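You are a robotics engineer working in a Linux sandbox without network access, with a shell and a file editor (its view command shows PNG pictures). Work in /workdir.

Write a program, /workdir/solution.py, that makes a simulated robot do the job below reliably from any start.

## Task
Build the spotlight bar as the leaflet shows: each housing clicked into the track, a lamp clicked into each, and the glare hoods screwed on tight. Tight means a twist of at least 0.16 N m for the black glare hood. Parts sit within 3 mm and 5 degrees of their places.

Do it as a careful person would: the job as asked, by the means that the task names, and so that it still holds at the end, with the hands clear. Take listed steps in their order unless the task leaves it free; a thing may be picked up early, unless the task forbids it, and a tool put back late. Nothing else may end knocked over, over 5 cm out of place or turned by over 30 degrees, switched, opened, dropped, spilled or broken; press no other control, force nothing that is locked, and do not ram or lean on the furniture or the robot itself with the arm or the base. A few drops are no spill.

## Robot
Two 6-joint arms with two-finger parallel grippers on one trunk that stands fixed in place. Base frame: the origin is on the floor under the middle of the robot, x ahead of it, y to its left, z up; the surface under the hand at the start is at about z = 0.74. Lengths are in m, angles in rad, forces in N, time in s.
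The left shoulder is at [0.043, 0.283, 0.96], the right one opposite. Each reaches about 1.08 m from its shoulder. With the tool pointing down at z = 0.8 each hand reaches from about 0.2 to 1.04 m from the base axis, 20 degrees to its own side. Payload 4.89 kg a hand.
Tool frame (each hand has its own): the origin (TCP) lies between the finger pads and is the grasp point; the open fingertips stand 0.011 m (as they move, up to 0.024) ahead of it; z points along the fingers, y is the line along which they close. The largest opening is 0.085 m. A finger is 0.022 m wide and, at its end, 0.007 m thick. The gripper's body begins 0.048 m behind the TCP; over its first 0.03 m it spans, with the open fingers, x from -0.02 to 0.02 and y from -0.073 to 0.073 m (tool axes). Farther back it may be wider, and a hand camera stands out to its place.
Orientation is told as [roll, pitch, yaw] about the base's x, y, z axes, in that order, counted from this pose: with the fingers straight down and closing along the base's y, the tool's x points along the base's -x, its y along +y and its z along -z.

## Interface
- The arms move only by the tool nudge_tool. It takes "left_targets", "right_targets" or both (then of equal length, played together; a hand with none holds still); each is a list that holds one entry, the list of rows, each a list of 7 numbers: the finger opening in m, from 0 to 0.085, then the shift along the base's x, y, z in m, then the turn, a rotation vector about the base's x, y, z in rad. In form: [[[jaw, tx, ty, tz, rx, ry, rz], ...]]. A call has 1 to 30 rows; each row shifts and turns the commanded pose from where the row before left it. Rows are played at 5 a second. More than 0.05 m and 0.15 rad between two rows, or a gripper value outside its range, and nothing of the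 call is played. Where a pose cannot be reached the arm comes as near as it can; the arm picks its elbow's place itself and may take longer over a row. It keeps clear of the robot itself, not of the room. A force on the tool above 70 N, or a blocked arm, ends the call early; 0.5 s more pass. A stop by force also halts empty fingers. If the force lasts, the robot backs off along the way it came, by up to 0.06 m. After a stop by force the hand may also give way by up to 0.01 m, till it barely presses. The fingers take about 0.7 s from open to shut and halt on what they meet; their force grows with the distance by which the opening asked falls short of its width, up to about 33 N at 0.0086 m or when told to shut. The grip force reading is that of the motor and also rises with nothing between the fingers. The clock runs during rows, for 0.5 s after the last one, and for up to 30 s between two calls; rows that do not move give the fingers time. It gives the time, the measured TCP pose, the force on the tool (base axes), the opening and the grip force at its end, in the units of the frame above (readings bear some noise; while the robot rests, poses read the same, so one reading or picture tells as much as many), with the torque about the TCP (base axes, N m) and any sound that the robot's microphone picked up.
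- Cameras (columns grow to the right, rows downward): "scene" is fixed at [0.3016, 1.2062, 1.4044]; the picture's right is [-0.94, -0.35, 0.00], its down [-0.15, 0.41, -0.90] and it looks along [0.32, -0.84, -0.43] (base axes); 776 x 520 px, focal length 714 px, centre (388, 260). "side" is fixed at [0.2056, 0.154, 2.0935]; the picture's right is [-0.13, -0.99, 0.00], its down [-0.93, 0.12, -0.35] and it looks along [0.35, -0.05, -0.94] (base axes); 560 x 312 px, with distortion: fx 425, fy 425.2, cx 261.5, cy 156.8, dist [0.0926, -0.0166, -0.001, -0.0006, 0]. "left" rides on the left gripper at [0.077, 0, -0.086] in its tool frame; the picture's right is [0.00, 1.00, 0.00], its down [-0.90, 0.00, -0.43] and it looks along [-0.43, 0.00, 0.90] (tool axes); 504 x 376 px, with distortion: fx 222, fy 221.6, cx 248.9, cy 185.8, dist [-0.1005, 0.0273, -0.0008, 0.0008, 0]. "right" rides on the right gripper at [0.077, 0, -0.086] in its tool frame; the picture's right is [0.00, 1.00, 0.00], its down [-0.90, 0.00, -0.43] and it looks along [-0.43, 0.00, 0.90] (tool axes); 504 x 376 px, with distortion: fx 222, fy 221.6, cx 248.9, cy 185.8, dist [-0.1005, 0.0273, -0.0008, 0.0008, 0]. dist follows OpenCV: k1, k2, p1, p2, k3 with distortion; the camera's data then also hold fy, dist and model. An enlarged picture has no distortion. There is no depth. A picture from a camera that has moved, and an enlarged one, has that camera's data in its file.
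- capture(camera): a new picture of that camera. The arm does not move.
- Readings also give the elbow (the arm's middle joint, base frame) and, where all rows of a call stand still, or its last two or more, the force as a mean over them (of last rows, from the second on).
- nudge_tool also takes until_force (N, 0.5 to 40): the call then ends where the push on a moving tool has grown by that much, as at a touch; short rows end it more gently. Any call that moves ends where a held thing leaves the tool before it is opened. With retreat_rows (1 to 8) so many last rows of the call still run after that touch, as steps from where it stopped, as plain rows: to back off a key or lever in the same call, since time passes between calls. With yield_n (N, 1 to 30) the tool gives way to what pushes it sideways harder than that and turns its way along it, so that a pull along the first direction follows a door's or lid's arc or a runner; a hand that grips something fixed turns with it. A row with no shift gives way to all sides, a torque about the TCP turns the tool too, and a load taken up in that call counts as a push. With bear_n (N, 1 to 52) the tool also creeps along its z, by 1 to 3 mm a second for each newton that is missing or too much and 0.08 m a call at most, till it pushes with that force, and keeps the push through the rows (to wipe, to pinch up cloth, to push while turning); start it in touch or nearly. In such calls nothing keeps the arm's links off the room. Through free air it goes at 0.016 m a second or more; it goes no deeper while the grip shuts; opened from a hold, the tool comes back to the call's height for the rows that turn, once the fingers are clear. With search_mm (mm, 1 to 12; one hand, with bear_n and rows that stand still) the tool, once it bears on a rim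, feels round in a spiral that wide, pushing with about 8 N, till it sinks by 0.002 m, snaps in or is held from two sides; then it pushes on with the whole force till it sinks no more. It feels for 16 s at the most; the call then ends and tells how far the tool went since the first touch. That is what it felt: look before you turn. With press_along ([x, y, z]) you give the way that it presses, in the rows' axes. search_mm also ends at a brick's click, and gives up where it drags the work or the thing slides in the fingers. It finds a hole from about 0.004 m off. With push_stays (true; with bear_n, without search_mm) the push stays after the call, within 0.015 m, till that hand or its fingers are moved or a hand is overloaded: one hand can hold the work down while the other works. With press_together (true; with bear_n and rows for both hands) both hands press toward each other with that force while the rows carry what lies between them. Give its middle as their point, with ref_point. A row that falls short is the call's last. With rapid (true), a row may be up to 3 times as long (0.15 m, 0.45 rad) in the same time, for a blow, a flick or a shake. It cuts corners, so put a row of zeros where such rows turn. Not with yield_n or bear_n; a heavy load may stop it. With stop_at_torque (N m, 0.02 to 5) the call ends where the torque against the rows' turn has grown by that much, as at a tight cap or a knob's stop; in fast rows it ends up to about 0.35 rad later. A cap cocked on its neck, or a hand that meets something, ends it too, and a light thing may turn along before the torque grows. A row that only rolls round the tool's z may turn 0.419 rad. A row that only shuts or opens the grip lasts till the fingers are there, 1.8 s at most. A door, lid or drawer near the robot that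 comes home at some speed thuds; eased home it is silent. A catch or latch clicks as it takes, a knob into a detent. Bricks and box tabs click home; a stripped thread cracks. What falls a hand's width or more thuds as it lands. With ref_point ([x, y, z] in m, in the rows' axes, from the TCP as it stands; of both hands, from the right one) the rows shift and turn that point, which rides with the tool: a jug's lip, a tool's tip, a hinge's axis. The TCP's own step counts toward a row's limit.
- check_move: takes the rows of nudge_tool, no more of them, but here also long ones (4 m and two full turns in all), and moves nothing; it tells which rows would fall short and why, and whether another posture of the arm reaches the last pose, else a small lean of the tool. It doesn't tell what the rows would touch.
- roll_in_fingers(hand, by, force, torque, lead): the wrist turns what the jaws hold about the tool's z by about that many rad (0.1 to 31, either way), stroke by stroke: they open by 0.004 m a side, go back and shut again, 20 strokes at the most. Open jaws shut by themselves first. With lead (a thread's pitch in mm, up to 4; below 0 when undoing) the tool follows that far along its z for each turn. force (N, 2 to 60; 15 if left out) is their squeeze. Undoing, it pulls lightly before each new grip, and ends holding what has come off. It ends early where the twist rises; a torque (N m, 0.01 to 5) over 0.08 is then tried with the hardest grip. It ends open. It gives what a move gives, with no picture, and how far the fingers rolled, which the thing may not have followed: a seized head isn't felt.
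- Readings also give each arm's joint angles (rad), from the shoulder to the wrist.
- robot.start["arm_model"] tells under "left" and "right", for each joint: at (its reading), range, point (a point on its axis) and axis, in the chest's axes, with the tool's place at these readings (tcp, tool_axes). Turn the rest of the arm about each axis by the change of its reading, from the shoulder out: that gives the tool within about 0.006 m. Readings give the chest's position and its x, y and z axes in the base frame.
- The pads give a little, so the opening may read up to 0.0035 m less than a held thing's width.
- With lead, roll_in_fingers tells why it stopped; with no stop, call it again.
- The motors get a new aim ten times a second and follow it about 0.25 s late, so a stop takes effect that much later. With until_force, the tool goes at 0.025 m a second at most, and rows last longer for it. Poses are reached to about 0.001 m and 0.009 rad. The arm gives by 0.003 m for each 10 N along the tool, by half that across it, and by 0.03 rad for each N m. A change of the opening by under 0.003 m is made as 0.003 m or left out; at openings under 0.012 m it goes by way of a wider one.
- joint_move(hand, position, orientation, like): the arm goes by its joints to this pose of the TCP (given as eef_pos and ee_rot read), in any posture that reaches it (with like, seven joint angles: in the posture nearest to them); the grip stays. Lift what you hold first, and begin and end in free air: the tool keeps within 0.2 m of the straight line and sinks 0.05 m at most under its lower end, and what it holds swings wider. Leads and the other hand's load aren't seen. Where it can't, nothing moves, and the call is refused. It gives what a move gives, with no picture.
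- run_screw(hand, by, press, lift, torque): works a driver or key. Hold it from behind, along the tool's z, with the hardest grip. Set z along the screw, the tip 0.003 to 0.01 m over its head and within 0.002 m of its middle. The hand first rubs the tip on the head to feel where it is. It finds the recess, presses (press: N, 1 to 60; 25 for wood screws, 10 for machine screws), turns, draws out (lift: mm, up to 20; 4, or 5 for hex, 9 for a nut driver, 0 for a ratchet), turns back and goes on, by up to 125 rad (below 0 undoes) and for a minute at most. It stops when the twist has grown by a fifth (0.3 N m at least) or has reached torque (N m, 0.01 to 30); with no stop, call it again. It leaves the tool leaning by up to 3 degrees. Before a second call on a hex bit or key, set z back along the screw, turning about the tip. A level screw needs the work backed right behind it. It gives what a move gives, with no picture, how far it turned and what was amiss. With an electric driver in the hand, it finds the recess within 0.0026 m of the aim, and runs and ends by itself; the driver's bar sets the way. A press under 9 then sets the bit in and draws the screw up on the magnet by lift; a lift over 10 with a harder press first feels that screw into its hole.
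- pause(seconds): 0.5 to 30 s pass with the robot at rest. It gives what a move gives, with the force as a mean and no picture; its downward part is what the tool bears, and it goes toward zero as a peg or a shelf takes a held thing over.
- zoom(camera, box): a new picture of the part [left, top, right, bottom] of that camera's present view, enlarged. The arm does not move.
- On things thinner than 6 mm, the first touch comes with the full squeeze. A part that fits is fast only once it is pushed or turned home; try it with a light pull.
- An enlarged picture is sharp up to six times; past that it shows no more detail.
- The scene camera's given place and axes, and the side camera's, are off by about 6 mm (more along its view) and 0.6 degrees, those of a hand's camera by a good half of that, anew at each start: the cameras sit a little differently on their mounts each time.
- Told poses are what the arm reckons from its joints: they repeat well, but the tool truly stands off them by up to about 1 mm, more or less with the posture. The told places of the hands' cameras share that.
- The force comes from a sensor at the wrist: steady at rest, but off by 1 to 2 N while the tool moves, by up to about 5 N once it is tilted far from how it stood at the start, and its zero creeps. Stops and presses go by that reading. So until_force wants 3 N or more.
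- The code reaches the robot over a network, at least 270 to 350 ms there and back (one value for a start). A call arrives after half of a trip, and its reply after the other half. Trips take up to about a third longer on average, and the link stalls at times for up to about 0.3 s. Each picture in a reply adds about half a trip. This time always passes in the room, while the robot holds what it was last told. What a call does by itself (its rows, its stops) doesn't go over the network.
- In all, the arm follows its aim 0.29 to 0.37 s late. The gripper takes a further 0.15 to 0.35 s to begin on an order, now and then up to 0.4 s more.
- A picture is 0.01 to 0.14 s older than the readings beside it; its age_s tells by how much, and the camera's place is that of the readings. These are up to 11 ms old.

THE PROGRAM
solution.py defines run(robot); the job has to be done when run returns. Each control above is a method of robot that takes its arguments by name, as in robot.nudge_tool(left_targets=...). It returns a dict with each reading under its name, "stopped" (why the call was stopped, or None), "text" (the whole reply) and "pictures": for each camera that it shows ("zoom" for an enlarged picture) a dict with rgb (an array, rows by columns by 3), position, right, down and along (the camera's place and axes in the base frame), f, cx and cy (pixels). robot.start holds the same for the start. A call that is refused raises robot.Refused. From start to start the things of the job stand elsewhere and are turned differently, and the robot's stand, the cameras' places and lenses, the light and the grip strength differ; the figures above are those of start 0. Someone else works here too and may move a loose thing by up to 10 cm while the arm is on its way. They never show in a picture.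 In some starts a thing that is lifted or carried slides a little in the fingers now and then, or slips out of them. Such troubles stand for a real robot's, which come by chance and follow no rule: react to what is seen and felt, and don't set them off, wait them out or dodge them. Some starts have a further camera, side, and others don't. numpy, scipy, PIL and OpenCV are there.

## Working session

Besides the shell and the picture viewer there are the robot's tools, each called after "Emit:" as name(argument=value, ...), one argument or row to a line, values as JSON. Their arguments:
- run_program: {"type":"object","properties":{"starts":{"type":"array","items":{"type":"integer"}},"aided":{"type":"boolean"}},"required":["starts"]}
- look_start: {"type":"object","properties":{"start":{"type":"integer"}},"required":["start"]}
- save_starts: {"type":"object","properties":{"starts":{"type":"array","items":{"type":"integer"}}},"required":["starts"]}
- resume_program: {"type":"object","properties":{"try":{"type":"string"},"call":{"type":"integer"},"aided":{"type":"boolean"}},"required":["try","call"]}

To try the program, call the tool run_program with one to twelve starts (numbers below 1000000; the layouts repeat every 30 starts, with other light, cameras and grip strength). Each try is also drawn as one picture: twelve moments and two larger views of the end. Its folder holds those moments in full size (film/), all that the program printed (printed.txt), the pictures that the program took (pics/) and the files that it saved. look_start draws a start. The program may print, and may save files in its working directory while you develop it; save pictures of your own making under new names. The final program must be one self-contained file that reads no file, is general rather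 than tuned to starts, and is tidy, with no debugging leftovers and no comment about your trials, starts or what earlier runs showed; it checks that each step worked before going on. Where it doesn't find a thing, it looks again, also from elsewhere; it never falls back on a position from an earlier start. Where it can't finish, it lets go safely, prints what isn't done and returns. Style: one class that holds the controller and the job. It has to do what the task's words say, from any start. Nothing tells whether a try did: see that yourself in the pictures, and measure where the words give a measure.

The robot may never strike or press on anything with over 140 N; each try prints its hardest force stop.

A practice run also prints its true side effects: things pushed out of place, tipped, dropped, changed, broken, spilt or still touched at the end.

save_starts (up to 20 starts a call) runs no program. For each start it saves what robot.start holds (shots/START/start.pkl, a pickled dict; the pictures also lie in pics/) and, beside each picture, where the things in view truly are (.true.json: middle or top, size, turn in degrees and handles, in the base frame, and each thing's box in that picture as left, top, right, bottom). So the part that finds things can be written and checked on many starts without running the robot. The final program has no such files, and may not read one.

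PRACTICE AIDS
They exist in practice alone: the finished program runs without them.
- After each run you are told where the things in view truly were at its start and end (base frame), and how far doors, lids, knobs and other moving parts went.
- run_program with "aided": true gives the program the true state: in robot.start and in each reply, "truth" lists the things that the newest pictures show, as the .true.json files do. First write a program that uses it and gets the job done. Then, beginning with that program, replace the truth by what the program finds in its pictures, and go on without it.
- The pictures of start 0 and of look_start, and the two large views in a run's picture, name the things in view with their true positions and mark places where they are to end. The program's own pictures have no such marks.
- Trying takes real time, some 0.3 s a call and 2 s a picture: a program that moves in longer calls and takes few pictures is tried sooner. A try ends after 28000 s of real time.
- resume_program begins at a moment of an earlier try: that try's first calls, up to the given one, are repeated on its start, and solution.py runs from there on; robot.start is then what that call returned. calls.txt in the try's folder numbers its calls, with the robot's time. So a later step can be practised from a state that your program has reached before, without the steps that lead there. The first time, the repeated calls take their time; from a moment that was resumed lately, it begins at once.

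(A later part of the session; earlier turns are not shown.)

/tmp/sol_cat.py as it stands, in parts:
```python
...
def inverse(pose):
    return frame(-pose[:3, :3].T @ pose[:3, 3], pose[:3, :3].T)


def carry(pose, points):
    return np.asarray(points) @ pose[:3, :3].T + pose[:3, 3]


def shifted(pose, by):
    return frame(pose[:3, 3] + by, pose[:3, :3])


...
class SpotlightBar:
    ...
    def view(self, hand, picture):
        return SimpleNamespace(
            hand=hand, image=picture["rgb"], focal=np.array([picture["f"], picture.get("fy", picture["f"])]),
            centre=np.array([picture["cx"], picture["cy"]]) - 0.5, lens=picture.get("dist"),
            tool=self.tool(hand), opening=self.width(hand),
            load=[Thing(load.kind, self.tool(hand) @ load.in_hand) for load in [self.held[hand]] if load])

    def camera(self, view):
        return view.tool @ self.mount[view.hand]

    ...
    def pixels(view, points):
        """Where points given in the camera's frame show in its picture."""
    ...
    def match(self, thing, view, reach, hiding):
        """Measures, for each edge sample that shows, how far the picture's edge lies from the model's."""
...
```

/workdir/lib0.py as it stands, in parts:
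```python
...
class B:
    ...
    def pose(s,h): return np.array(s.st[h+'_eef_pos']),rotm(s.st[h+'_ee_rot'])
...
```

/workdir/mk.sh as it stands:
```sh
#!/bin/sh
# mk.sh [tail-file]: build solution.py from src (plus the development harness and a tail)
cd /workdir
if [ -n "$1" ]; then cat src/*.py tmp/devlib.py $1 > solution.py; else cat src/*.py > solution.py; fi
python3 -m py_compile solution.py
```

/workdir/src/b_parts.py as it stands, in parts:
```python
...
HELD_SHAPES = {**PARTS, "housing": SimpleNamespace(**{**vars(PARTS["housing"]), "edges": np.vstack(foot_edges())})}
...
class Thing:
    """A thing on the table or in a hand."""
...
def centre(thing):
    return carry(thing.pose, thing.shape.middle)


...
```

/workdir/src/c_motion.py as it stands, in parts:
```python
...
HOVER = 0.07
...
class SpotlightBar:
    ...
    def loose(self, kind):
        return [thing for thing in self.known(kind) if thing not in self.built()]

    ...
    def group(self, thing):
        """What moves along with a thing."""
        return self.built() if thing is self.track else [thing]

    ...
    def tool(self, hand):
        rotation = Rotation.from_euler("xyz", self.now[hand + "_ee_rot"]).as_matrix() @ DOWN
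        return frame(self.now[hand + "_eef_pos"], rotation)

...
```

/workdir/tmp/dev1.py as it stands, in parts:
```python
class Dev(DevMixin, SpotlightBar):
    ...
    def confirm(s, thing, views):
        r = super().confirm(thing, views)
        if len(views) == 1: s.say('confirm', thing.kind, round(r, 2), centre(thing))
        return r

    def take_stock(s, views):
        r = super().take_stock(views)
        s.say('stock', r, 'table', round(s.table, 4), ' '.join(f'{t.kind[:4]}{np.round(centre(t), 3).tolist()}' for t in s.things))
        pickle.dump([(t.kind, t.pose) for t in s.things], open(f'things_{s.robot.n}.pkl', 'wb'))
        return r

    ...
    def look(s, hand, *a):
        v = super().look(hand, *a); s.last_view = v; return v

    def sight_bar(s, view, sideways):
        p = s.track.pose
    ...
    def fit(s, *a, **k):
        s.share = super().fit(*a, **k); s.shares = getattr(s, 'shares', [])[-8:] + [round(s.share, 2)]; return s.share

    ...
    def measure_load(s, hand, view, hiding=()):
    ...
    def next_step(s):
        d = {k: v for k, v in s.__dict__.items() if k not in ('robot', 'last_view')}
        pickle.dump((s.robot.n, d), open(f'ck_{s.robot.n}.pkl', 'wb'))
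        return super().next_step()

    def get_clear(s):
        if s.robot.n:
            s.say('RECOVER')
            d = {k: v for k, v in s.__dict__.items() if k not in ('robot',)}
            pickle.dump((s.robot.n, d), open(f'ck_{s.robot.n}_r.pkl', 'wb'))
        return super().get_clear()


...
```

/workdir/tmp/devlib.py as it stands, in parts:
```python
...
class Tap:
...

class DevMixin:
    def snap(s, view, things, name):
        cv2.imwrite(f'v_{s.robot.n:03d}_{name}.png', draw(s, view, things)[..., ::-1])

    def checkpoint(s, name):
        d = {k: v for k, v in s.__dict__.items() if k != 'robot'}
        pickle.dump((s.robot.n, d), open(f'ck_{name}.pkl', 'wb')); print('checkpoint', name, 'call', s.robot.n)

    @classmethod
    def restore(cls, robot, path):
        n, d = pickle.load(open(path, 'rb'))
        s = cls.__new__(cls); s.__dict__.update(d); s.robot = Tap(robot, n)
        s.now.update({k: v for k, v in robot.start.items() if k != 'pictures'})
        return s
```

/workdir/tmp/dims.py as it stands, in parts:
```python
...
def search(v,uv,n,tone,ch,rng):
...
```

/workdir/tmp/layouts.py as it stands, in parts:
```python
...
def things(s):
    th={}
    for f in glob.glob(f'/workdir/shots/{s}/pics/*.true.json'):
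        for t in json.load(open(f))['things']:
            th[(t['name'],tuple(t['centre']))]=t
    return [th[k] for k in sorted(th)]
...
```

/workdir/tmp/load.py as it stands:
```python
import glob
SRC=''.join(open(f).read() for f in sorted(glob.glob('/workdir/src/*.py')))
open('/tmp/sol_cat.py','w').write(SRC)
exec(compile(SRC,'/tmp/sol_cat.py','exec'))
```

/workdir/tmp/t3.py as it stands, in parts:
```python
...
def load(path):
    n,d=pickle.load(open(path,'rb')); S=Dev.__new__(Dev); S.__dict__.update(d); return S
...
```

```bash
cd /workdir && cat runs/017_start62/log.txt && python3 - <<'E'
p='tmp/devlib.py'; s=open(p).read()
a=s.index('    def checkpoint(s, name):')
s=s[:a]+'''    def checkpoint(s, name):
        d = {k: v for k, v in s.__dict__.items() if k not in ('robot', 'lenses')}
        class P(pickle.Pickler):
            def persistent_id(_, o):
                if isinstance(o, Thing): return ('T', id(o), o.kind, o.pose.tolist(), None if o.in_hand is None else o.in_hand.tolist())
        d['lenses'] = s.lenses
        P(open(f'ck_{name}.pkl', 'wb')).dump((s.robot.n, d))

    @classmethod
    def restore(cls, robot, path):
        made = {}
        class U(pickle.Unpickler):
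            def persistent_load(_, p):
                if p[1] not in made:
                    made[p[1]] = t = Thing(p[2], np.array(p[3])); t.in_hand = None if p[4] is None else np.array(p[4])
                return made[p[1]]
        n, d = U(open(path, 'rb')).load()
        s = cls.__new__(cls); s.__dict__.update(d)
        if robot is not None:
            s.robot = Tap(robot, n); s.now.update({k: v for k, v in robot.start.items() if k != 'pictures'})
        return s
'''
open(p,'w').write(s)
p='tmp/dev1.py'; s=open(p).read()
s=s.replace('''        d = {k: v for k, v in s.__dict__.items() if k not in ('robot', 'last_view')}
        pickle.dump((s.robot.n, d), open(f'ck_{s.robot.n}.pkl', 'wb'))
''','''        s.last_view = None; s.checkpoint(s.robot.n)
''')
s=s.replace('''            d = {k: v for k, v in s.__dict__.items() if k not in ('robot',)}
            pickle.dump((s.robot.n, d), open(f'ck_{s.robot.n}_r.pkl', 'wb'))
''','''            s.checkpoint(f'{s.robot.n}_r')
''')
open(p,'w').write(s)
E
./mk.sh tmp/dev1.py
```

```text
[18] stock True table 0.74 trac[0.77, 0.017, 0.753] leaf[0.942, 0.027, 0.87] hous[0.619, 0.059, 0.762] hous[0.436, 0.209, 0.762] hous[0.657, 0.295, 0.762] hood[0.648, -0.097, 0.762] hood[0.772, -0.319, 0.762] hood[0.481, 0.043, 0.762] lamp[0.508, -0.262, 0.782] lamp[0.643, -0.27, 0.782] lamp[0.574, -0.266, 0.782] bloc[0.575, -0.271, 0.757]
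[28] calibrate right True 0.7400080605032888
[39] calibrate left True 0.7399068683280834
[39] stock True table 0.7399 trac[0.77, 0.018, 0.753] leaf[0.941, 0.029, 0.87] hous[0.618, 0.06, 0.762] hous[0.435, 0.21, 0.762] hous[0.656, 0.297, 0.762] hood[0.646, -0.101, 0.762] hood[0.771, -0.322, 0.762] hood[0.48, 0.045, 0.762] lamp[0.506, -0.266, 0.782] lamp[0.641, -0.274, 0.782] lamp[0.573, -0.27, 0.782] bloc[0.575, -0.271, 0.757]
```

Emit:
run_program(
  starts=[62],
)

```text
start 62: the program ran to its end; ended at 995 s after 379 calls; force stops 0; side effects: none; picture: runs/018_start62/film.png
truly, at the start (base frame, m): white lighting track middle [0.771, 0.019, 0.753], turned -89.0 degrees; white spot housing middle [0.435, 0.209, 0.762], turned -11.0 degrees; white spot housing middle [0.657, 0.297, 0.762], turned -170.0 degrees; white spot housing middle [0.619, 0.06, 0.762], turned -37.0 degrees; reflector lamp middle [0.506, -0.266, 0.782], turned -93.0 degrees; reflector lamp middle [0.574, -0.27, 0.782], turned -93.0 degrees; reflector lamp middle [0.642, -0.273, 0.782], turned -93.0 degrees; black glare hood middle [0.646, -0.1, 0.762], turned -163.0 degrees; black glare hood middle [0.481, 0.045, 0.762], turned -13.0 degrees; black glare hood middle [0.771, -0.322, 0.762], turned -42.0 degrees; wooden lamp block middle [0.574, -0.27, 0.757], turned -93.0 degrees
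truly, at the end (base frame, m): white lighting track middle [0.77, 0.019, 0.753], turned -90.0 degrees; white spot housing middle [0.769, 0.144, 0.8], turned 91.0 degrees; white spot housing middle [0.77, 0.019, 0.8], turned 90.0 degrees; white spot housing middle [0.771, -0.106, 0.8], turned 90.0 degrees; reflector lamp middle [0.77, 0.019, 0.844], turned -63.0 degrees; reflector lamp middle [0.769, 0.144, 0.844], turned -63.0 degrees; reflector lamp middle [0.771, -0.106, 0.844], turned -92.0 degrees; black glare hood middle [0.769, 0.144, 0.863], turned -131.0 degrees; black glare hood middle [0.77, 0.019, 0.863], turned -3.0 degrees; black glare hood middle [0.771, -0.106, 0.863], turned -32.0 degrees
fast 9 calls 379 real 1531 | the hood isn't where it was.
```

```bash
cd /workdir && cat runs/018_start62/log.txt | cut -c1-200
```

```text
[18] stock True table 0.74 trac[0.771, 0.017, 0.753] leaf[0.942, 0.027, 0.87] hous[0.619, 0.059, 0.763] hous[0.436, 0.209, 0.762] hous[0.657, 0.295, 0.762] hood[0.648, -0.097, 0.762] hood[0.773, -0.31
[28] calibrate right True 0.7399759323855479
[39] calibrate left True 0.739877878811405
[39] stock True table 0.7399 trac[0.77, 0.018, 0.753] leaf[0.942, 0.029, 0.87] hous[0.618, 0.06, 0.763] hous[0.434, 0.21, 0.762] hous[0.656, 0.297, 0.762] hood[0.646, -0.101, 0.762] hood[0.771, -0.323
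[39] PICK housing left 0.79 [0.4307 0.1914 0.7673] 0.063
[41] confirm housing 0.96 [0.4349 0.209  0.7625]
[41] confirm housing 0.96 [0.4349 0.209  0.7627]
[47] bar [-0.6 -0.3 -0. ] 0.0011 share 0.9
[48] bar [ 0.  -0.3  0. ] -0.0007 share 0.99
[50] load housing [-0.   0.7 -0.1] [0.004 0.003 0.   ] [np.float64(1.0)]
[53] left 15.2 [-1.8 -0.1 -2.2]
[54] left 1.2 [-0.7 -0.1  6.8]
[55] press True 1 [-2.5  0.5 26.6]
[57] PICK housing left 0.79 [0.6528 0.316  0.7666] 0.063
[59] confirm housing 0.93 [0.6564 0.2971 0.7623]
[59] confirm housing 0.93 [0.6564 0.2972 0.7625]
[65] bar [-0.1  0.1  0.2] 0.0015 share 0.86
[66] bar [-0.1 -0.3  0. ] 0.0006 share 1.0
[68] load housing [ 0.1 -1.2 -0.5] [-0.003 -0.015 -0.065] [np.float64(0.99)]
[70] left 16.2 [-1.4  0.2 -0.8]
[71] left 16.0 [-0.2  0.2 -0.2]
[74] bar [ 0.7  0.4 -0.2] -0.003 share 0.84
[75] bar [-0.1 -0.3 -0. ] 0.0006 share 1.0
[77] load housing [-0.1  2.  -1.4] [ 0.003  0.002 -0.045] [np.float64(1.0)]
[79] left 16.1 [-0.4 -0.2  0.2]
[80] left 16.1 [0.  0.9 1.1]
[83] bar [-0.2  0.3  0.1] -0.0001 share 0.84
[84] bar [-0.1 -0.3 -0. ] 0.0008 share 1.0
[86] load housing [-0.1  0.2  0.1] [ 0.002  0.007 -0.017] [np.float64(0.99)]
[88] left 1.2 [-1.7  0.   0.1]
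[89] press True 1 [-4.8  2.2 25.9]
[91] PICK housing left 0.79 [0.6063 0.0447 0.768 ] 0.063
[94] confirm housing 1.0 [0.6183 0.0597 0.7628]
[94] confirm housing 1.0 [0.6183 0.0597 0.7629]
[100] bar [0.  1.2 0.2] -0.0029 share 0.84
[101] bar [ 0.  -0.4  0.1] 0.0004 share 1.0
[104] load housing [-0.3  0.7 -0.4] [ 0.001 -0.002 -0.037] [np.float64(1.0)]
[106] left 15.2 [-1.1 -0.2  0.6]
[107] left 1.0 [-1.2  0.7  7.8]
[108] press True 1 [-2.9  2.8 25.9]
[110] PICK lamp right 0.0 [ 0.6416 -0.2738  0.8164] 0.053
[113] confirm lamp 0.73 [ 0.6414 -0.2734  0.782 ]
[113] confirm lamp 0.73 [ 0.6414 -0.2734  0.7822]
[113] confirm lamp 1.0 [ 0.5737 -0.2702  0.7822]
[113] confirm hood 1.0 [ 0.6464 -0.0995  0.7616]
[119] bar [-0.1  0.6  0.2] -0.0025 share 0.9
[120] bar [ 0.2 -0.3  0.3] 0.0012 share 0.94
[123] load lamp [-0.3  0.2  0.5] [-0.  0. -0.] [np.float64(0.83), np.float64(0.63), np.float64(0.64), np.float64(0.63), np.float64(0.86), np.float64(0.56)]
[125] left 0.4 [-0.9  0.1  1.2]
[126] press True 1 [-7.5 -2.1 26.6]
[128] PICK lamp left 0.0 [ 0.5059 -0.2665  0.8166] 0.053
[131] confirm lamp 0.79 [ 0.5054 -0.2661  0.7821]
[131] confirm lamp 0.79 [ 0.5054 -0.2661  0.7821]
[137] bar [-0.4  0.1 -0.8] -0.0007 share 0.86
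[138] bar [ 0.2 -0.2  0.4] -0.0008 share 0.95
[140] load lamp [ 0.1 -0.2 -2.8] [-0.002 -0.003 -0.   ] [np.float64(0.67), np.float64(0.59), np.float64(0.59), np.float64(0.33), np.float64(0.16), np.float64(0.46)]
[142] left 0.7 [-0.8  0.8  0.7]
[143] press True 1 [-5.3  3.4 28.3]
[145] PICK lamp left 0.0 [ 0.5737 -0.2702  0.8168] 0.053
[147] confirm lamp 0.76 [ 0.573  -0.2693  0.7824]
[147] confirm lamp 0.76 [ 0.5729 -0.2693  0.7826]
[153] bar [ 0.1  0.3 -1. ] 0.0015 share 0.87
[154] bar [ 0.1 -0.4  0.7] -0.0001 share 0.93
[156] load lamp [-0.6  0.1  0.2] [-0.001 -0.     0.   ] [np.float64(0.77), np.float64(0.77), np.float64(0.76), np.float64(0.57), np.float64(0.46), np.float64(0.32)]
[160] left 0.9 [0.5 0.7 1.5]
[161] press True 1 [-7.   3.  27.9]
[163] PICK hood left 0.0 [ 0.6464 -0.0995  0.7774] 0.067
[165] confirm hood 0.04 [ 0.6464 -0.0995  0.7616]
Looking again, since the hood isn't where it was.
[165] RECOVER
[183] stock True table 0.7399 trac[0.771, 0.019, 0.752] leaf[0.942, 0.031, 0.87] hood[0.771, -0.323, 0.762] hood[0.48, 0.044, 0.762] bloc[0.575, -0.27, 0.757] hous[0.769, 0.144, 0.799] hous[0.771, 0.0
[183] PICK hood left 0.0 [0.4802 0.0444 0.7773] 0.067
[186] confirm hood 0.99 [0.4805 0.0449 0.7619]
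[186] confirm hood 0.99 [0.4804 0.0449 0.7621]
[192] bar [-0.3  0.3 -0. ] -0.0011 share 0.77
[193] bar [ 0.3 -0.   0.2] 0.0002 share 0.75
[196] load hood [ -0.6   0.4 -15.6] [ 0.022  0.031 -0.006] [np.float64(0.34), np.float64(0.86), np.float64(0.85), np.float64(0.85), np.float64(0.1), np.float64(0.39)]
[198] left 5.6 [-2.3  1.1  0.4]
[200] TIGHTEN 1
[202] bar [ 0.1 -0.6  0.6] 0.0006 share 0.66
[202] sits hood True 0.92
[208] roll 3.99 total 3.99 twist 0.033 [ 3.1 -3.   1.1]
[214] roll 3.99 total 7.97 twist 0.03 [-0.5  0.3 -0.3]
[220] roll 3.99 total 11.96 twist 0.03 [-0.8 -0.1  0. ]
[226] roll 3.99 total 15.94 twist 0.03 [-0.9  0.4 -0.3]
[232] roll 3.99 total 18.43 twist -0.1 [ 0.5 -0.1  0.2]
[233] roll 0.05 total 18.47 twist 0.07 [ 0.3 -0.1  0.4]
[234] roll 0.05 total 18.52 twist 0.13 [-0.1  0.5  2.5]
[235] roll 0.05 total 18.57 twist 0.16 [-0.1  1.2  2.4]
[236] roll 0.05 total 18.61 twist 0.2 [-0.3  0.3  2.7]
[237] roll 0.05 total 18.66 twist 0.23 [-0.3  0.4  2.7]
[239] PICK hood right 0.0 [ 0.7713 -0.3226  0.7773] 0.067
[242] confirm hood 0.89 [ 0.7717 -0.3223  0.7621]
[242] confirm hood 0.89 [ 0.7716 -0.3223  0.7623]
[242] confirm hood 1.0 [ 0.6636 -0.1659  0.7621]
[248] bar [ 0.   0.4 -0.4] -0.0024 share 0.77
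[249] bar [ 0.2 -0.1  0.2] 0.0011 share 0.85
[251] load hood [0.2 0.2 0.6] [-0.002  0.    -0.   ] [np.float64(0.8), np.float64(0.67), np.float64(0.64), np.float64(0.67), np.float64(0.41), np.float64(0.84)]
[253] left 5.0 [-1.3  1.1  0.3]
[255] TIGHTEN 2
[257] bar [-1.  -0.6  0.1] -0.0007 share 0.66
[257] sits hood True 0.98
[263] roll 3.99 total 3.98 twist 0.05 [ 0.4 -1.8  1.1]
[271] roll 3.99 total 7.97 twist 0.018 [-1.5  0.  -0.1]
[277] roll 3.99 total 11.96 twist 0.04 [-0.3 -1.4  3.4]
[283] roll 3.99 total 15.94 twist 0.009 [-1.7  0.7 -0.2]
[289] roll 3.99 total 18.41 twist -0.08 [-0.2  0.4  0.3]
[290] roll 0.05 total 18.45 twist 0.1 [-0.6  0.3 -0.2]
[291] roll 0.05 total 18.5 twist 0.13 [-0.9  0.8  2.3]
[292] roll 0.05 total 18.55 twist 0.16 [-0.6  0.6  2.7]
[293] roll 0.05 total 18.59 twist 0.2 [-1.5  1.1  2.9]
[294] roll 0.05 total 18.64 twist 0.219 [-2.2  0.3  3.9]
[295] roll 0.05 total 18.69 twist 0.249 [-2.   0.3  4.6]
[297] PICK hood left 0.0 [ 0.6636 -0.1659  0.7778] 0.067
[300] confirm hood 0.94 [ 0.6636 -0.1662  0.7622]
[300] confirm hood 0.95 [ 0.6636 -0.1662  0.7622]
[306] bar [0.3 0.  0.1] -0.0029 share 0.8
[307] bar [ 0.1 -0.2 -0. ] -0.0018 share 0.84
[309] load hood [ 0.1 -0.1  0.5] [ 0.  0. -0.] [np.float64(0.71), np.float64(0.6), np.float64(0.6), np.float64(0.62), np.float64(0.38), np.float64(0.74)]
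[311] left 4.8 [-0.2  0.8  1.4]
[313] TIGHTEN 0
[315] bar [0.3 0.  0. ] -0.0008 share 0.62
[315] sits hood True 1.0
[321] roll 3.99 total 3.99 twist -0.0 [0.2 0.8 0.2]
[327] roll 3.99 total 7.97 twist 0.01 [0.  0.9 0.2]
[333] roll 3.99 total 8.44 twist -0.06 [0.5 0.3 0.1]
[334] roll 0.05 total 8.49 twist 0.02 [0.1 1.  0.5]
[335] roll 0.05 total 8.54 twist 0.03 [0.  0.6 2.6]
[336] roll 0.05 total 8.59 twist 0.01 [0.  0.7 2.8]
[337] roll 0.05 total 8.64 twist 0.03 [-0.1  0.9  2.5]
[338] roll 0.05 total 8.69 twist 0.01 [0.1 1.  2. ]
[339] roll 0.05 total 8.74 twist 0.03 [-0.9  1.   4.8]
[340] roll 0.05 total 8.79 twist 0.03 [-0.4  1.2  4.5]
[341] roll 0.05 total 8.84 twist 0.04 [0.1 0.8 4.8]
[342] roll 0.05 total 8.89 twist 0.02 [-1.5  1.3  6.2]
[343] roll 0.05 total 8.94 twist 0.01 [-1.   1.3  6. ]
[349] roll 3.99 total 12.92 twist 0.0 [-0.5  0.4  0.1]
[355] roll 3.99 total 15.31 twist -0.03 [0.5 0.9 1. ]
[356] roll 0.05 total 15.36 twist 0.03 [ 0.3  0.9 -0.3]
[357] roll 0.05 total 15.41 twist 0.04 [0.  1.1 2.1]
[358] roll 0.05 total 15.46 twist 0.04 [-0.2  0.6  2.6]
[359] roll 0.05 total 15.51 twist 0.03 [0.4 0.8 2.5]
[360] roll 0.05 total 15.56 twist 0.02 [-0.6  0.4  4.1]
[361] roll 0.05 total 15.61 twist 0.02 [-0.5  0.8  4.5]
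[362] roll 0.05 total 15.66 twist 0.04 [0.  0.6 4.5]
[363] roll 0.05 total 15.71 twist 0.02 [-1.4  0.6  4.7]
[364] roll 0.05 total 15.76 twist 0.02 [-1.1  0.9  6.1]
[365] roll 0.05 total 15.81 twist 0.05 [-1.1  1.2  7. ]
[371] roll 3.99 total 18.43 twist -0.1 [-0.2  1.  -0.2]
[372] roll 0.05 total 18.47 twist 0.1 [-0.1  1.1 -0.2]
[373] roll 0.05 total 18.52 twist 0.13 [-0.3  0.8  2.4]
[374] roll 0.05 total 18.57 twist 0.16 [0.1 0.7 2.3]
[375] roll 0.05 total 18.62 twist 0.19 [0.1 0.3 3. ]
[376] roll 0.05 total 18.67 twist 0.23 [1.  0.5 2.5]
```

View /workdir/runs/018_start62/film.png

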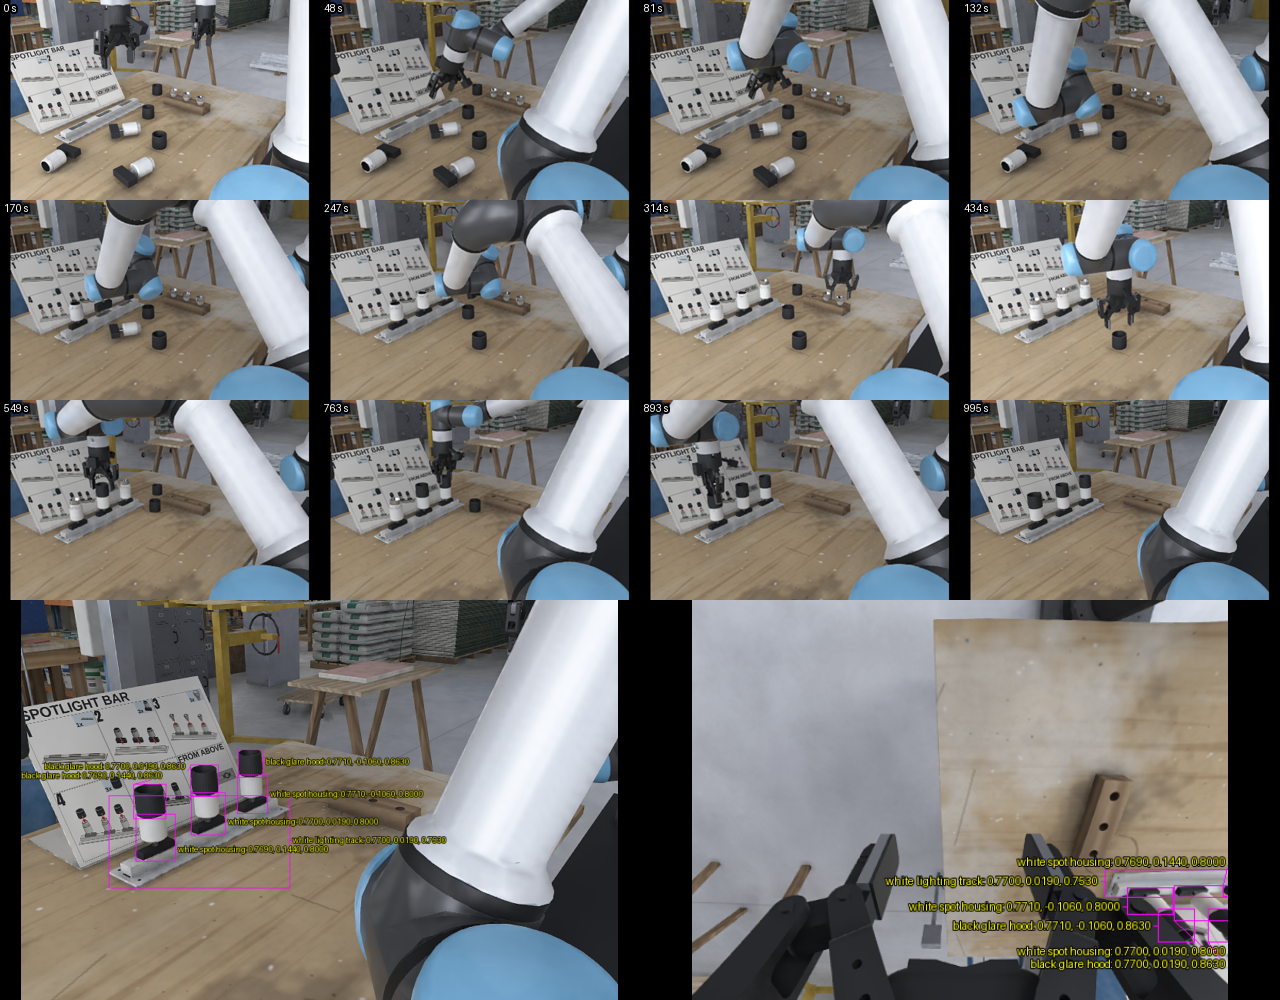

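```bash
cd /workdir && for d in runs/008_*; do stat -c '%y %n' $d/solution.py $d/film.png; done; ls runs/018_start62/pics | head -8; cat runs/018_start62/pics/041_*.json; echo; sed -n '36,70p' runs/018_start62/tap.txt | cut -c1-150; du -sh runs; df -h /workdir | tail -1
```

```text
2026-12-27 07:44:11.640450706 +0000 runs/008_start34/solution.py
1970-01-01 00:00:00.000000000 +0000 runs/008_start34/film.png
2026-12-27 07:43:29.080325561 +0000 runs/008_start38/solution.py
1970-01-01 00:00:00.000000000 +0000 runs/008_start38/film.png
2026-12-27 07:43:27.999014962 +0000 runs/008_start43/solution.py
1970-01-01 00:00:00.000000000 +0000 runs/008_start43/film.png
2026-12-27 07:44:14.288676402 +0000 runs/008_start44/solution.py
1970-01-01 00:00:00.000000000 +0000 runs/008_start44/film.png
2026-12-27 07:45:05.212934033 +0000 runs/008_start45/solution.py
1970-01-01 00:00:00.000000000 +0000 runs/008_start45/film.png
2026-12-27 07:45:04.231827219 +0000 runs/008_start47/solution.py
1970-01-01 00:00:00.000000000 +0000 runs/008_start47/film.png
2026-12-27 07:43:26.897981213 +0000 runs/008_start50/solution.py
1970-01-01 00:00:00.000000000 +0000 runs/008_start50/film.png
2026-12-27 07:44:11.864391820 +0000 runs/008_start52/solution.py
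1970-01-01 00:00:00.000000000 +0000 runs/008_start52/film.png
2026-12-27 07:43:28.780013260 +0000 runs/008_start54/solution.py
1970-01-01 00:00:00.000000000 +0000 runs/008_start54/film.png
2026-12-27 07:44:13.189210619 +0000 runs/008_start56/solution.py
1970-01-01 00:00:00.000000000 +0000 runs/008_start56/film.png
000_left.json
000_left.png
000_right.json
000_right.png
000_scene.json
000_scene.png
000_side.json
000_side.png
{"position": [0.562, 0.019, 0.9241], "right": [-0.0001, 1.0, -0.0014], "down": [0.6373, 0.0011, 0.7706], "along": [0.7706, -0.0007, -0.6373], "f": 222.0, "cx": 248.9, "cy": 185.8, "fy": 221.6, "dist": [-0.1005, 0.0273, -0.0008, 0.0008, 0], "model": "radial", "age_s": 0.038}
36 t=94.3 nudge_tool left {'rows': (11, 0.085, [0.0057, 0.0767, 0.0229, -0.4938, 0.0343, 0.0009])} -> p[0.7698, 0.0125, 0.9153] r[0.005, 0.195, 1.505]
37 capture left
38 t=101.3 nudge_tool left {'rows': (27, 0.085, [0.0015, 0.0124, -0.0004, 0.3449, 0.0042, -2.988])} -> p[0.7728, 0.0247, 0.9154] r[-0.005, 0.202, -1.4
39 capture left
40 t=108.8 nudge_tool left {'rows': (19, 0.063, [-0.3421, 0.1667, -0.0781, 0.5727, -0.0446, -0.2592])} -> p[0.4307, 0.1921, 0.837] r[0.0, 0.766, -1.77
41 capture left
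42 t=111.0 nudge_tool left {'rows': (3, 0.063, [0.0005, -0.0019, -0.019, 0.0068, -0.0014, 0.0058])} -> p[0.4311, 0.19, 0.818] r[0.0, 0.779, -1.765] F[
43 t=115.0 nudge_tool left {'until_force': 5, 'rows': (15, 0.063, [0.0, 0.0, -0.05, 0.0, 0.0, 0.0])} -> p[0.4315, 0.1896, 0.7686] r[0.0, 0.779, -1.765
44 t=116.5 nudge_tool left {'rows': (1, 0.034, [0.0, 0.0, 0.0, 0.0, 0.0, 0.0])} -> p[0.4315, 0.1896, 0.7686] r[0.0, 0.779, -1.765] F[0.0, -0.6, 1.0] T
45 t=118.8 nudge_tool left {'rows': (6, 0.034, [0.0, 0.0, 0.07, 0.0, 0.0, 0.0])} -> p[0.4315, 0.19, 0.8387] r[0.0, 0.779, -1.765] F[0.1, -0.6, -1.2] T
46 t=125.2 nudge_tool left {'rows': (27, 0.034, [0.3305, -0.0468, 0.0689, -1.5037, -1.2457, 1.05])} -> p[0.7616, 0.1426, 0.9075] r[0.004, -0.775, 0.00
47 capture left
48 zoom left
49 t=128.3 nudge_tool left {'rows': (5, 0.034, [-0.0004, 0.0012, -0.0498, -0.0044, -0.0014, 0.003])} -> p[0.7614, 0.1434, 0.8574] r[-0.007, -0.779, 0.
50 zoom left
51 t=130.4 nudge_tool left {'rows': (3, 0.034, [0.0002, 0.0002, -0.0156, 0.006, -0.0016, 0.0034])} -> p[0.7621, 0.1437, 0.8429] r[0.0, -0.785, 0.016] 
52 t=132.0 nudge_tool left {'rows': (3, 0.034, [-0.0006, -0.0, -0.0009, 0.0, 0.0, 0.0])} -> p[0.7612, 0.144, 0.8415] r[0.0, -0.785, 0.016] F[-0.9, 0.4
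53 t=133.7 nudge_tool left {'until_force': 6, 'rows': (9, 0.034, [0.0, 0.0, -0.024, 0.0, 0.0, 0.0])} -> p[0.7617, 0.1438, 0.8349] r[0.0, -0.784, 0.016
54 t=136.1 nudge_tool left {'until_force': 14, 'rows': (7, 0.034, [0.0, 0.0, -0.0192, 0.0, 0.0, 0.0])} -> p[0.7615, 0.1439, 0.8209] r[-0.003, -0.792, 
55 t=138.5 nudge_tool left {'bear_n': 28, 'press_along': [0, 0, -1], 'rows': (7, 0.034, [0.0, 0.0, 0.0, 0.0, 0.0, 0.0])} -> p[0.7613, 0.1434, 0.8193] 
56 t=140.9 nudge_tool left {'rows': (1, 0.059, [0.0, 0.0, 0.0, 0.0, 0.0, 0.0])} -> p[0.7613, 0.1434, 0.8192] r[-0.001, -0.803, 0.018] F[-1.8, 0.8, -0.
57 t=143.1 nudge_tool left {'rows': (6, 0.059, [0.0, 0.0, 0.07, 0.0, 0.0, 0.0])} -> p[0.7613, 0.1438, 0.8745] r[0.003, -0.778, 0.014] F[-1.2, -0.7, -0
58 t=149.9 nudge_tool left {'rows': (28, 0.063, [-0.1085, 0.1722, -0.0379, -1.5369, 1.2511, 0.975])} -> p[0.6531, 0.3165, 0.837] r[-0.002, 0.813, 1.74
59 capture left
60 t=152.2 nudge_tool left {'rows': (3, 0.063, [0.0, -0.0004, -0.0194, 0.0282, 0.0063, -0.0022])} -> p[0.6532, 0.3164, 0.817] r[0.005, 0.784, 1.747] F
61 t=156.2 nudge_tool left {'until_force': 5, 'rows': (15, 0.063, [0.0, 0.0, -0.0494, 0.0, 0.0, 0.0])} -> p[0.6535, 0.3164, 0.7681] r[0.005, 0.784, 1.
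62 t=157.8 nudge_tool left {'rows': (1, 0.034, [0.0, 0.0, 0.0, 0.0, 0.0, 0.0])} -> p[0.6535, 0.3165, 0.7682] r[0.005, 0.784, 1.745] F[0.1, 1.5, 0.0] T
63 t=159.9 nudge_tool left {'rows': (6, 0.034, [0.0, 0.0, 0.07, 0.0, 0.0, 0.0])} -> p[0.653, 0.3165, 0.8382] r[0.005, 0.784, 1.747] F[-0.4, 0.8, -2.6]
64 t=166.4 nudge_tool left {'rows': (27, 0.034, [0.1107, -0.2978, 0.0692, 1.5035, -1.2423, -1.0033])} -> p[0.7632, 0.0181, 0.9076] r[0.009, -0.78, 0.0
65 capture left
66 zoom left
67 t=169.7 nudge_tool left {'rows': (5, 0.034, [0.0003, 0.0009, -0.05, -0.0054, -0.0007, 0.0004])} -> p[0.7633, 0.0192, 0.8569] r[-0.002, -0.782, 0.02
68 zoom left
69 t=171.8 nudge_tool left {'rows': (3, 0.034, [-0.0008, 0.0003, -0.0148, -0.0126, 0.0044, 0.0662])} -> p[0.7626, 0.0193, 0.8424] r[-0.017, -0.78, 0.0
70 t=173.5 nudge_tool left {'until_force': 6, 'rows': (9, 0.034, [0.0, 0.0, -0.024, 0.0, 0.0, 0.0])} -> p[0.7628, 0.0194, 0.8363] r[-0.019, -0.78, 0.0
415M	runs
/dev/vda        252G  1.9G   80G   3% /
```

```bash
cd /workdir && python3 - <<'E'
p='tmp/devlib.py'; s=open(p).read()
a=s.index('    def checkpoint(s, name):')
s=s[:a]+'''    def checkpoint(s, name):
        d = {k: v for k, v in s.__dict__.items() if k not in ('robot',)}
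        d['now'] = {k: v for k, v in s.now.items() if k != 'pictures'}
        names = s.__dict__.get('names', {})
        class P(pickle.Pickler):
            def persistent_id(_, o):
                if isinstance(o, Thing): return ('T', id(o), o.kind, o.pose.tolist(), None if o.in_hand is None else o.in_hand.tolist(), {k: v for k, v in vars(o).items() if k not in ('kind', 'pose', 'in_hand', 'shape')})
                if isinstance(o, np.ndarray) and o.ndim == 3 and o.shape[2] == 3 and o.size > 1e5: return ('I', names.get(id(o)), o.shape)
        P(open(f'ck_{name}.pkl', 'wb')).dump((s.robot.n, d))

    @classmethod
    def restore(cls, robot, path):
        made = {}
        class U(pickle.Unpickler):
            def persistent_load(_, p):
                if p[0] == 'I':
                    f = os.path.dirname(path) + f'/pics/{p[1]}.png'
                    return cv2.imread(f)[..., ::-1].copy() if os.path.exists(f) else np.zeros(p[2], np.uint8)
                if p[1] not in made:
                    made[p[1]] = t = Thing(p[2], np.array(p[3])); t.in_hand = None if p[4] is None else np.array(p[4]); vars(t).update(*p[5:6])
                return made[p[1]]
        n, d = U(open(path, 'rb')).load()
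        s = cls.__new__(cls); s.__dict__.update(d); s.names = {}
        if robot is not None:
            s.robot = Tap(robot, n); s.now.update({k: v for k, v in robot.start.items() if k != 'pictures'})
        else:
            s.robot = SimpleNamespace(n=n)
        return s
'''
open(p,'w').write(s)
p='tmp/dev1.py'; s=open(p).read()
s=s.replace('''v = super().look(hand, *a); s.last_view = v; return v''','''v = super().look(hand, *a); s.last_view = v
        s.__dict__.setdefault('names', {})[id(v.image)] = f'{s.robot.n:03d}_{"zoom" if a else hand}'
        s.checkpoint(f'v{s.robot.n}'); return v''')
s=s.replace("s.last_view = None; s.checkpoint(s.robot.n)","s.checkpoint(s.robot.n)")
s=s.replace("[round(s.share, 2)]","[round(float(s.share), 2)]")
s=s.replace('''        r = super().take_stock(views)
''','''        s.views = views; s.checkpoint(f's{s.robot.n}'); s.views = None
        r = super().take_stock(views)
''')
open(p,'w').write(s)
E
ls runs/018_start62/pics | sed -n '20,50p' | tr '\n' ' '
cat > tmp/off.py <<'E'
exec(open('/workdir/tmp/load.py').read()); exec(open('/workdir/tmp/devlib.py').read())
import sys, re, json, glob
class Off(DevMixin,SpotlightBar): pass
def rundir(r):
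    return r if os.path.isdir(str(r)) else sorted(glob.glob(f'/workdir/runs/*_start{r}'))[-1]
def ck(r,name): return Off.restore(None,f'{rundir(r)}/ck_{name}.pkl')
def oldview(S,r,n):
    """view n rebuilt from the tap log"""
    d=rundir(r); L=open(d+'/tap.txt').read().splitlines(); hand=L[n-1].split()[2]
    l=[l for l in L[:n] if f'nudge_tool {hand}' in l][-1]
    S.now[hand+'_eef_pos'],S.now[hand+'_ee_rot']=[eval(x) for x in re.search(r'-> p(\[.*?\]) r(\[.*?\])',l).groups()]
    S.now[hand+'_width']=float(re.search(r' w([\d.]+)',l).group(1))
    f=glob.glob(f'{d}/pics/{n:03d}_*.png')[0]; p=json.load(open(f[:-3]+'json')); p['rgb']=cv2.imread(f)[...,::-1].copy()
    return S.view(hand,p)
def drawm(S,view,things,hiding=None,scale=1):
    im=cv2.resize(view.image,None,fx=scale,fy=scale,interpolation=cv2.INTER_CUBIC)
    for th in things:
        m=S.match(th,view,0.0007,list(things)+list(S.things if hiding is None else hiding))
        if m:
            for p,g in zip((m.places+0.5)*scale-0.5,m.good):
                cv2.circle(im,(int(p[0]*16),int(p[1]*16)),18,(0,255,0) if g else (255,0,0),-1,cv2.LINE_AA,4)
    return im
def crop(S,view,th,im,scale,half=150):
    c=((S.pixels(view,carry(inverse(S.camera(view)),centre(th)))+0.5)*scale).astype(int)
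    return cv2.getRectSubPix(im,(2*half,2*half),(float(c[0]),float(c[1])))
def show(ims,cols,path='/workdir/tmp/m.png'):
    h=max(i.shape[0] for i in ims); w=max(i.shape[1] for i in ims); rows=-(-len(ims)//cols)
    out=np.zeros((rows*h,cols*w,3),np.uint8)
    for k,i in enumerate(ims): out[k//cols*h:k//cols*h+i.shape[0],k%cols*w:k%cols*w+i.shape[1]]=i
    cv2.imwrite(path,out[...,::-1])
def probe(S,view,th):
    pr=Thing(th.kind,view.tool@th.in_hand); pr.in_hand,pr.shape=th.in_hand,HELD_SHAPES[th.kind]; return pr
E
cat > tmp/o1.py <<'E'
exec(open('/workdir/tmp/off.py').read())
ims=[]
for c,n,ln in ((110,113,123),(128,131,140),(145,147,156)):
    S=ck(62,c); v=oldview(S,62,n); th=min(S.loose('lamp'),key=lambda t:np.linalg.norm(centre(t)[:2]-v.tool[:2,3]))
    print(S.confirm(th,[v])); ims.append(crop(S,v,th,drawm(S,v,[th],scale=5),5,188))
    th.in_hand=inverse(shifted(v.tool,-Z*HOVER))@th.pose; th.in_hand[:2,3]=0; S.things.remove(th); S.held[v.hand]=th
    v=oldview(S,62,ln); S.measure_load(v.hand,v); ims.append(drawm(S,v,[probe(S,v,th)],[]))
show(ims,2)
E
python3 tmp/o1.py
```

```text
018_right.png 020_right.json 020_right.png 023_right.json 023_right.png 026_right.json 026_right.png 028_right.json 028_right.png 031_right.json 031_right.png 033_right.json 033_right.png 036_right.json 036_right.png 041_left.json 041_left.png 043_left.json 043_left.png 046_left.json 046_left.png 048_left.json 048_left.png 051_left.json 051_left.png 054_left.json 054_left.png 062_left.json 062_left.png 063_zoom.json 063_zoom.png Traceback (most recent call last):
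  File "/workdir/tmp/o1.py", line 4, in <module>
    S=ck(62,c); v=oldview(S,62,n); th=min(S.loose('lamp'),key=lambda t:np.linalg.norm(centre(t)[:2]-v.tool[:2,3]))
                  ~~~~~~~^^^^^^^^
  File "<string>", line 13, in oldview
IndexError: list index out of range
```

View /workdir/tmp/m.png

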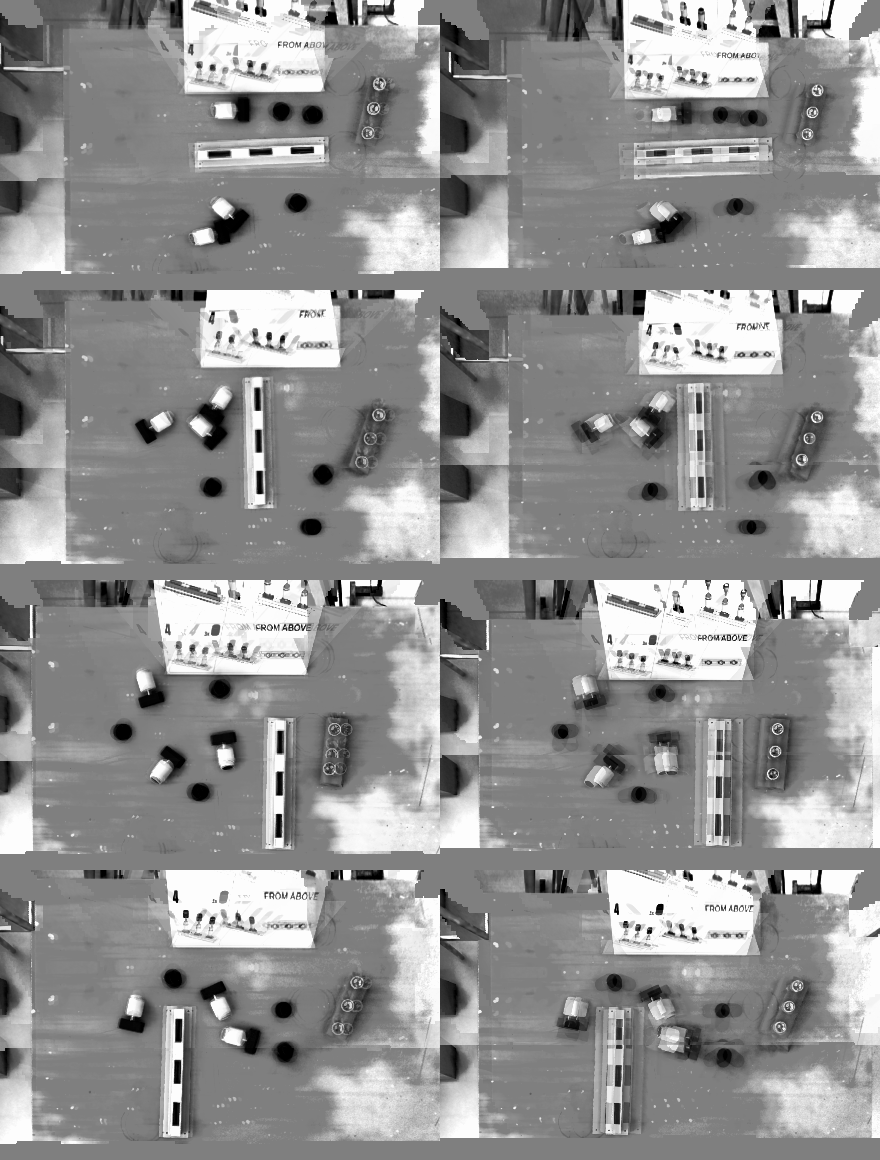

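```bash
cd /workdir && python3 - <<'E'
p='tmp/devlib.py'; s=open(p).read()
s=s.replace('''                    f = os.path.dirname(path) + f'/pics/{p[1]}.png'
                    return cv2.imread(f)[..., ::-1].copy() if os.path.exists(f) else np.zeros(p[2], np.uint8)
''','''                    f = p[1] and robot is None and picfile(os.path.dirname(path), p[1])
                    return cv2.imread(f)[..., ::-1].copy() if f else np.zeros(p[2], np.uint8)
''')
s=s.replace('''class DevMixin:''','''def picfile(d, n):
    import glob
    calls = [int(l.split()[0]) for l in open(d + '/tap.txt') if l.split()[1] in ('capture', 'zoom')]
    files = sorted((f for f in glob.glob(d + '/pics/*.png') if '/000_' not in f), key=lambda f: int(os.path.basename(f).split('_')[0]))
    return files[len(files) - len(calls) + calls.index(n)]


class DevMixin:''')
open(p,'w').write(s)
p='tmp/dev1.py'; s=open(p).read()
s=s.replace('''f'{s.robot.n:03d}_{"zoom" if a else hand}\'''','s.robot.n')
open(p,'w').write(s)
p='tmp/off.py'; s=open(p).read()
s=s.replace("f=glob.glob(f'{d}/pics/{n:03d}_*.png')[0];","f=picfile(d,n);")
open(p,'w').write(s)
E
grep -c -E ' (capture|zoom) ' runs/018_start62/tap.txt; ls runs/018_start62/pics/*.png | wc -l; grep -n "names" tmp/dev1.py; sed -i 's/if p\[0\] == .I.:/if p[0] == "I":/' tmp/devlib.py; python3 tmp/o1.py
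```

```text
72
76
26:        s.__dict__.setdefault('names', {})[id(v.image)] = s.robot.n
0.7291666666666666
0.7916666666666666Traceback (most recent call last):
  File "/workdir/tmp/o1.py", line 7, in <module>
    v=oldview(S,62,ln); S.measure_load(v.hand,v); ims.append(drawm(S,v,[probe(S,v,th)],[]))
                        ~~~~~~~~~~~~~~^^^^^^^^^^
  File "/tmp/sol_cat.py", line 1165, in measure_load
    raise Trouble(f"the {thing.kind} isn't in the fingers as it was")
Trouble: the lamp isn't in the fingers as it was
```

```bash
cd /workdir && sed -i 's/v=oldview(S,62,ln); S.measure_load(v.hand,v); ims/v=oldview(S,62,ln); pr=probe(S,v,th); print(S.fit([pr],[v],(0.002,0.003,0.003,0.001),(4,2.5,1.5,1,.7))); th.in_hand=inverse(v.tool)@pr.pose; ims/' tmp/o1.py && python3 tmp/o1.py
```

```text
0.7291666666666666
0.8571428571428571
0.7916666666666666
0.6904761904761905
0.7604166666666666
0.7682926829268293
```

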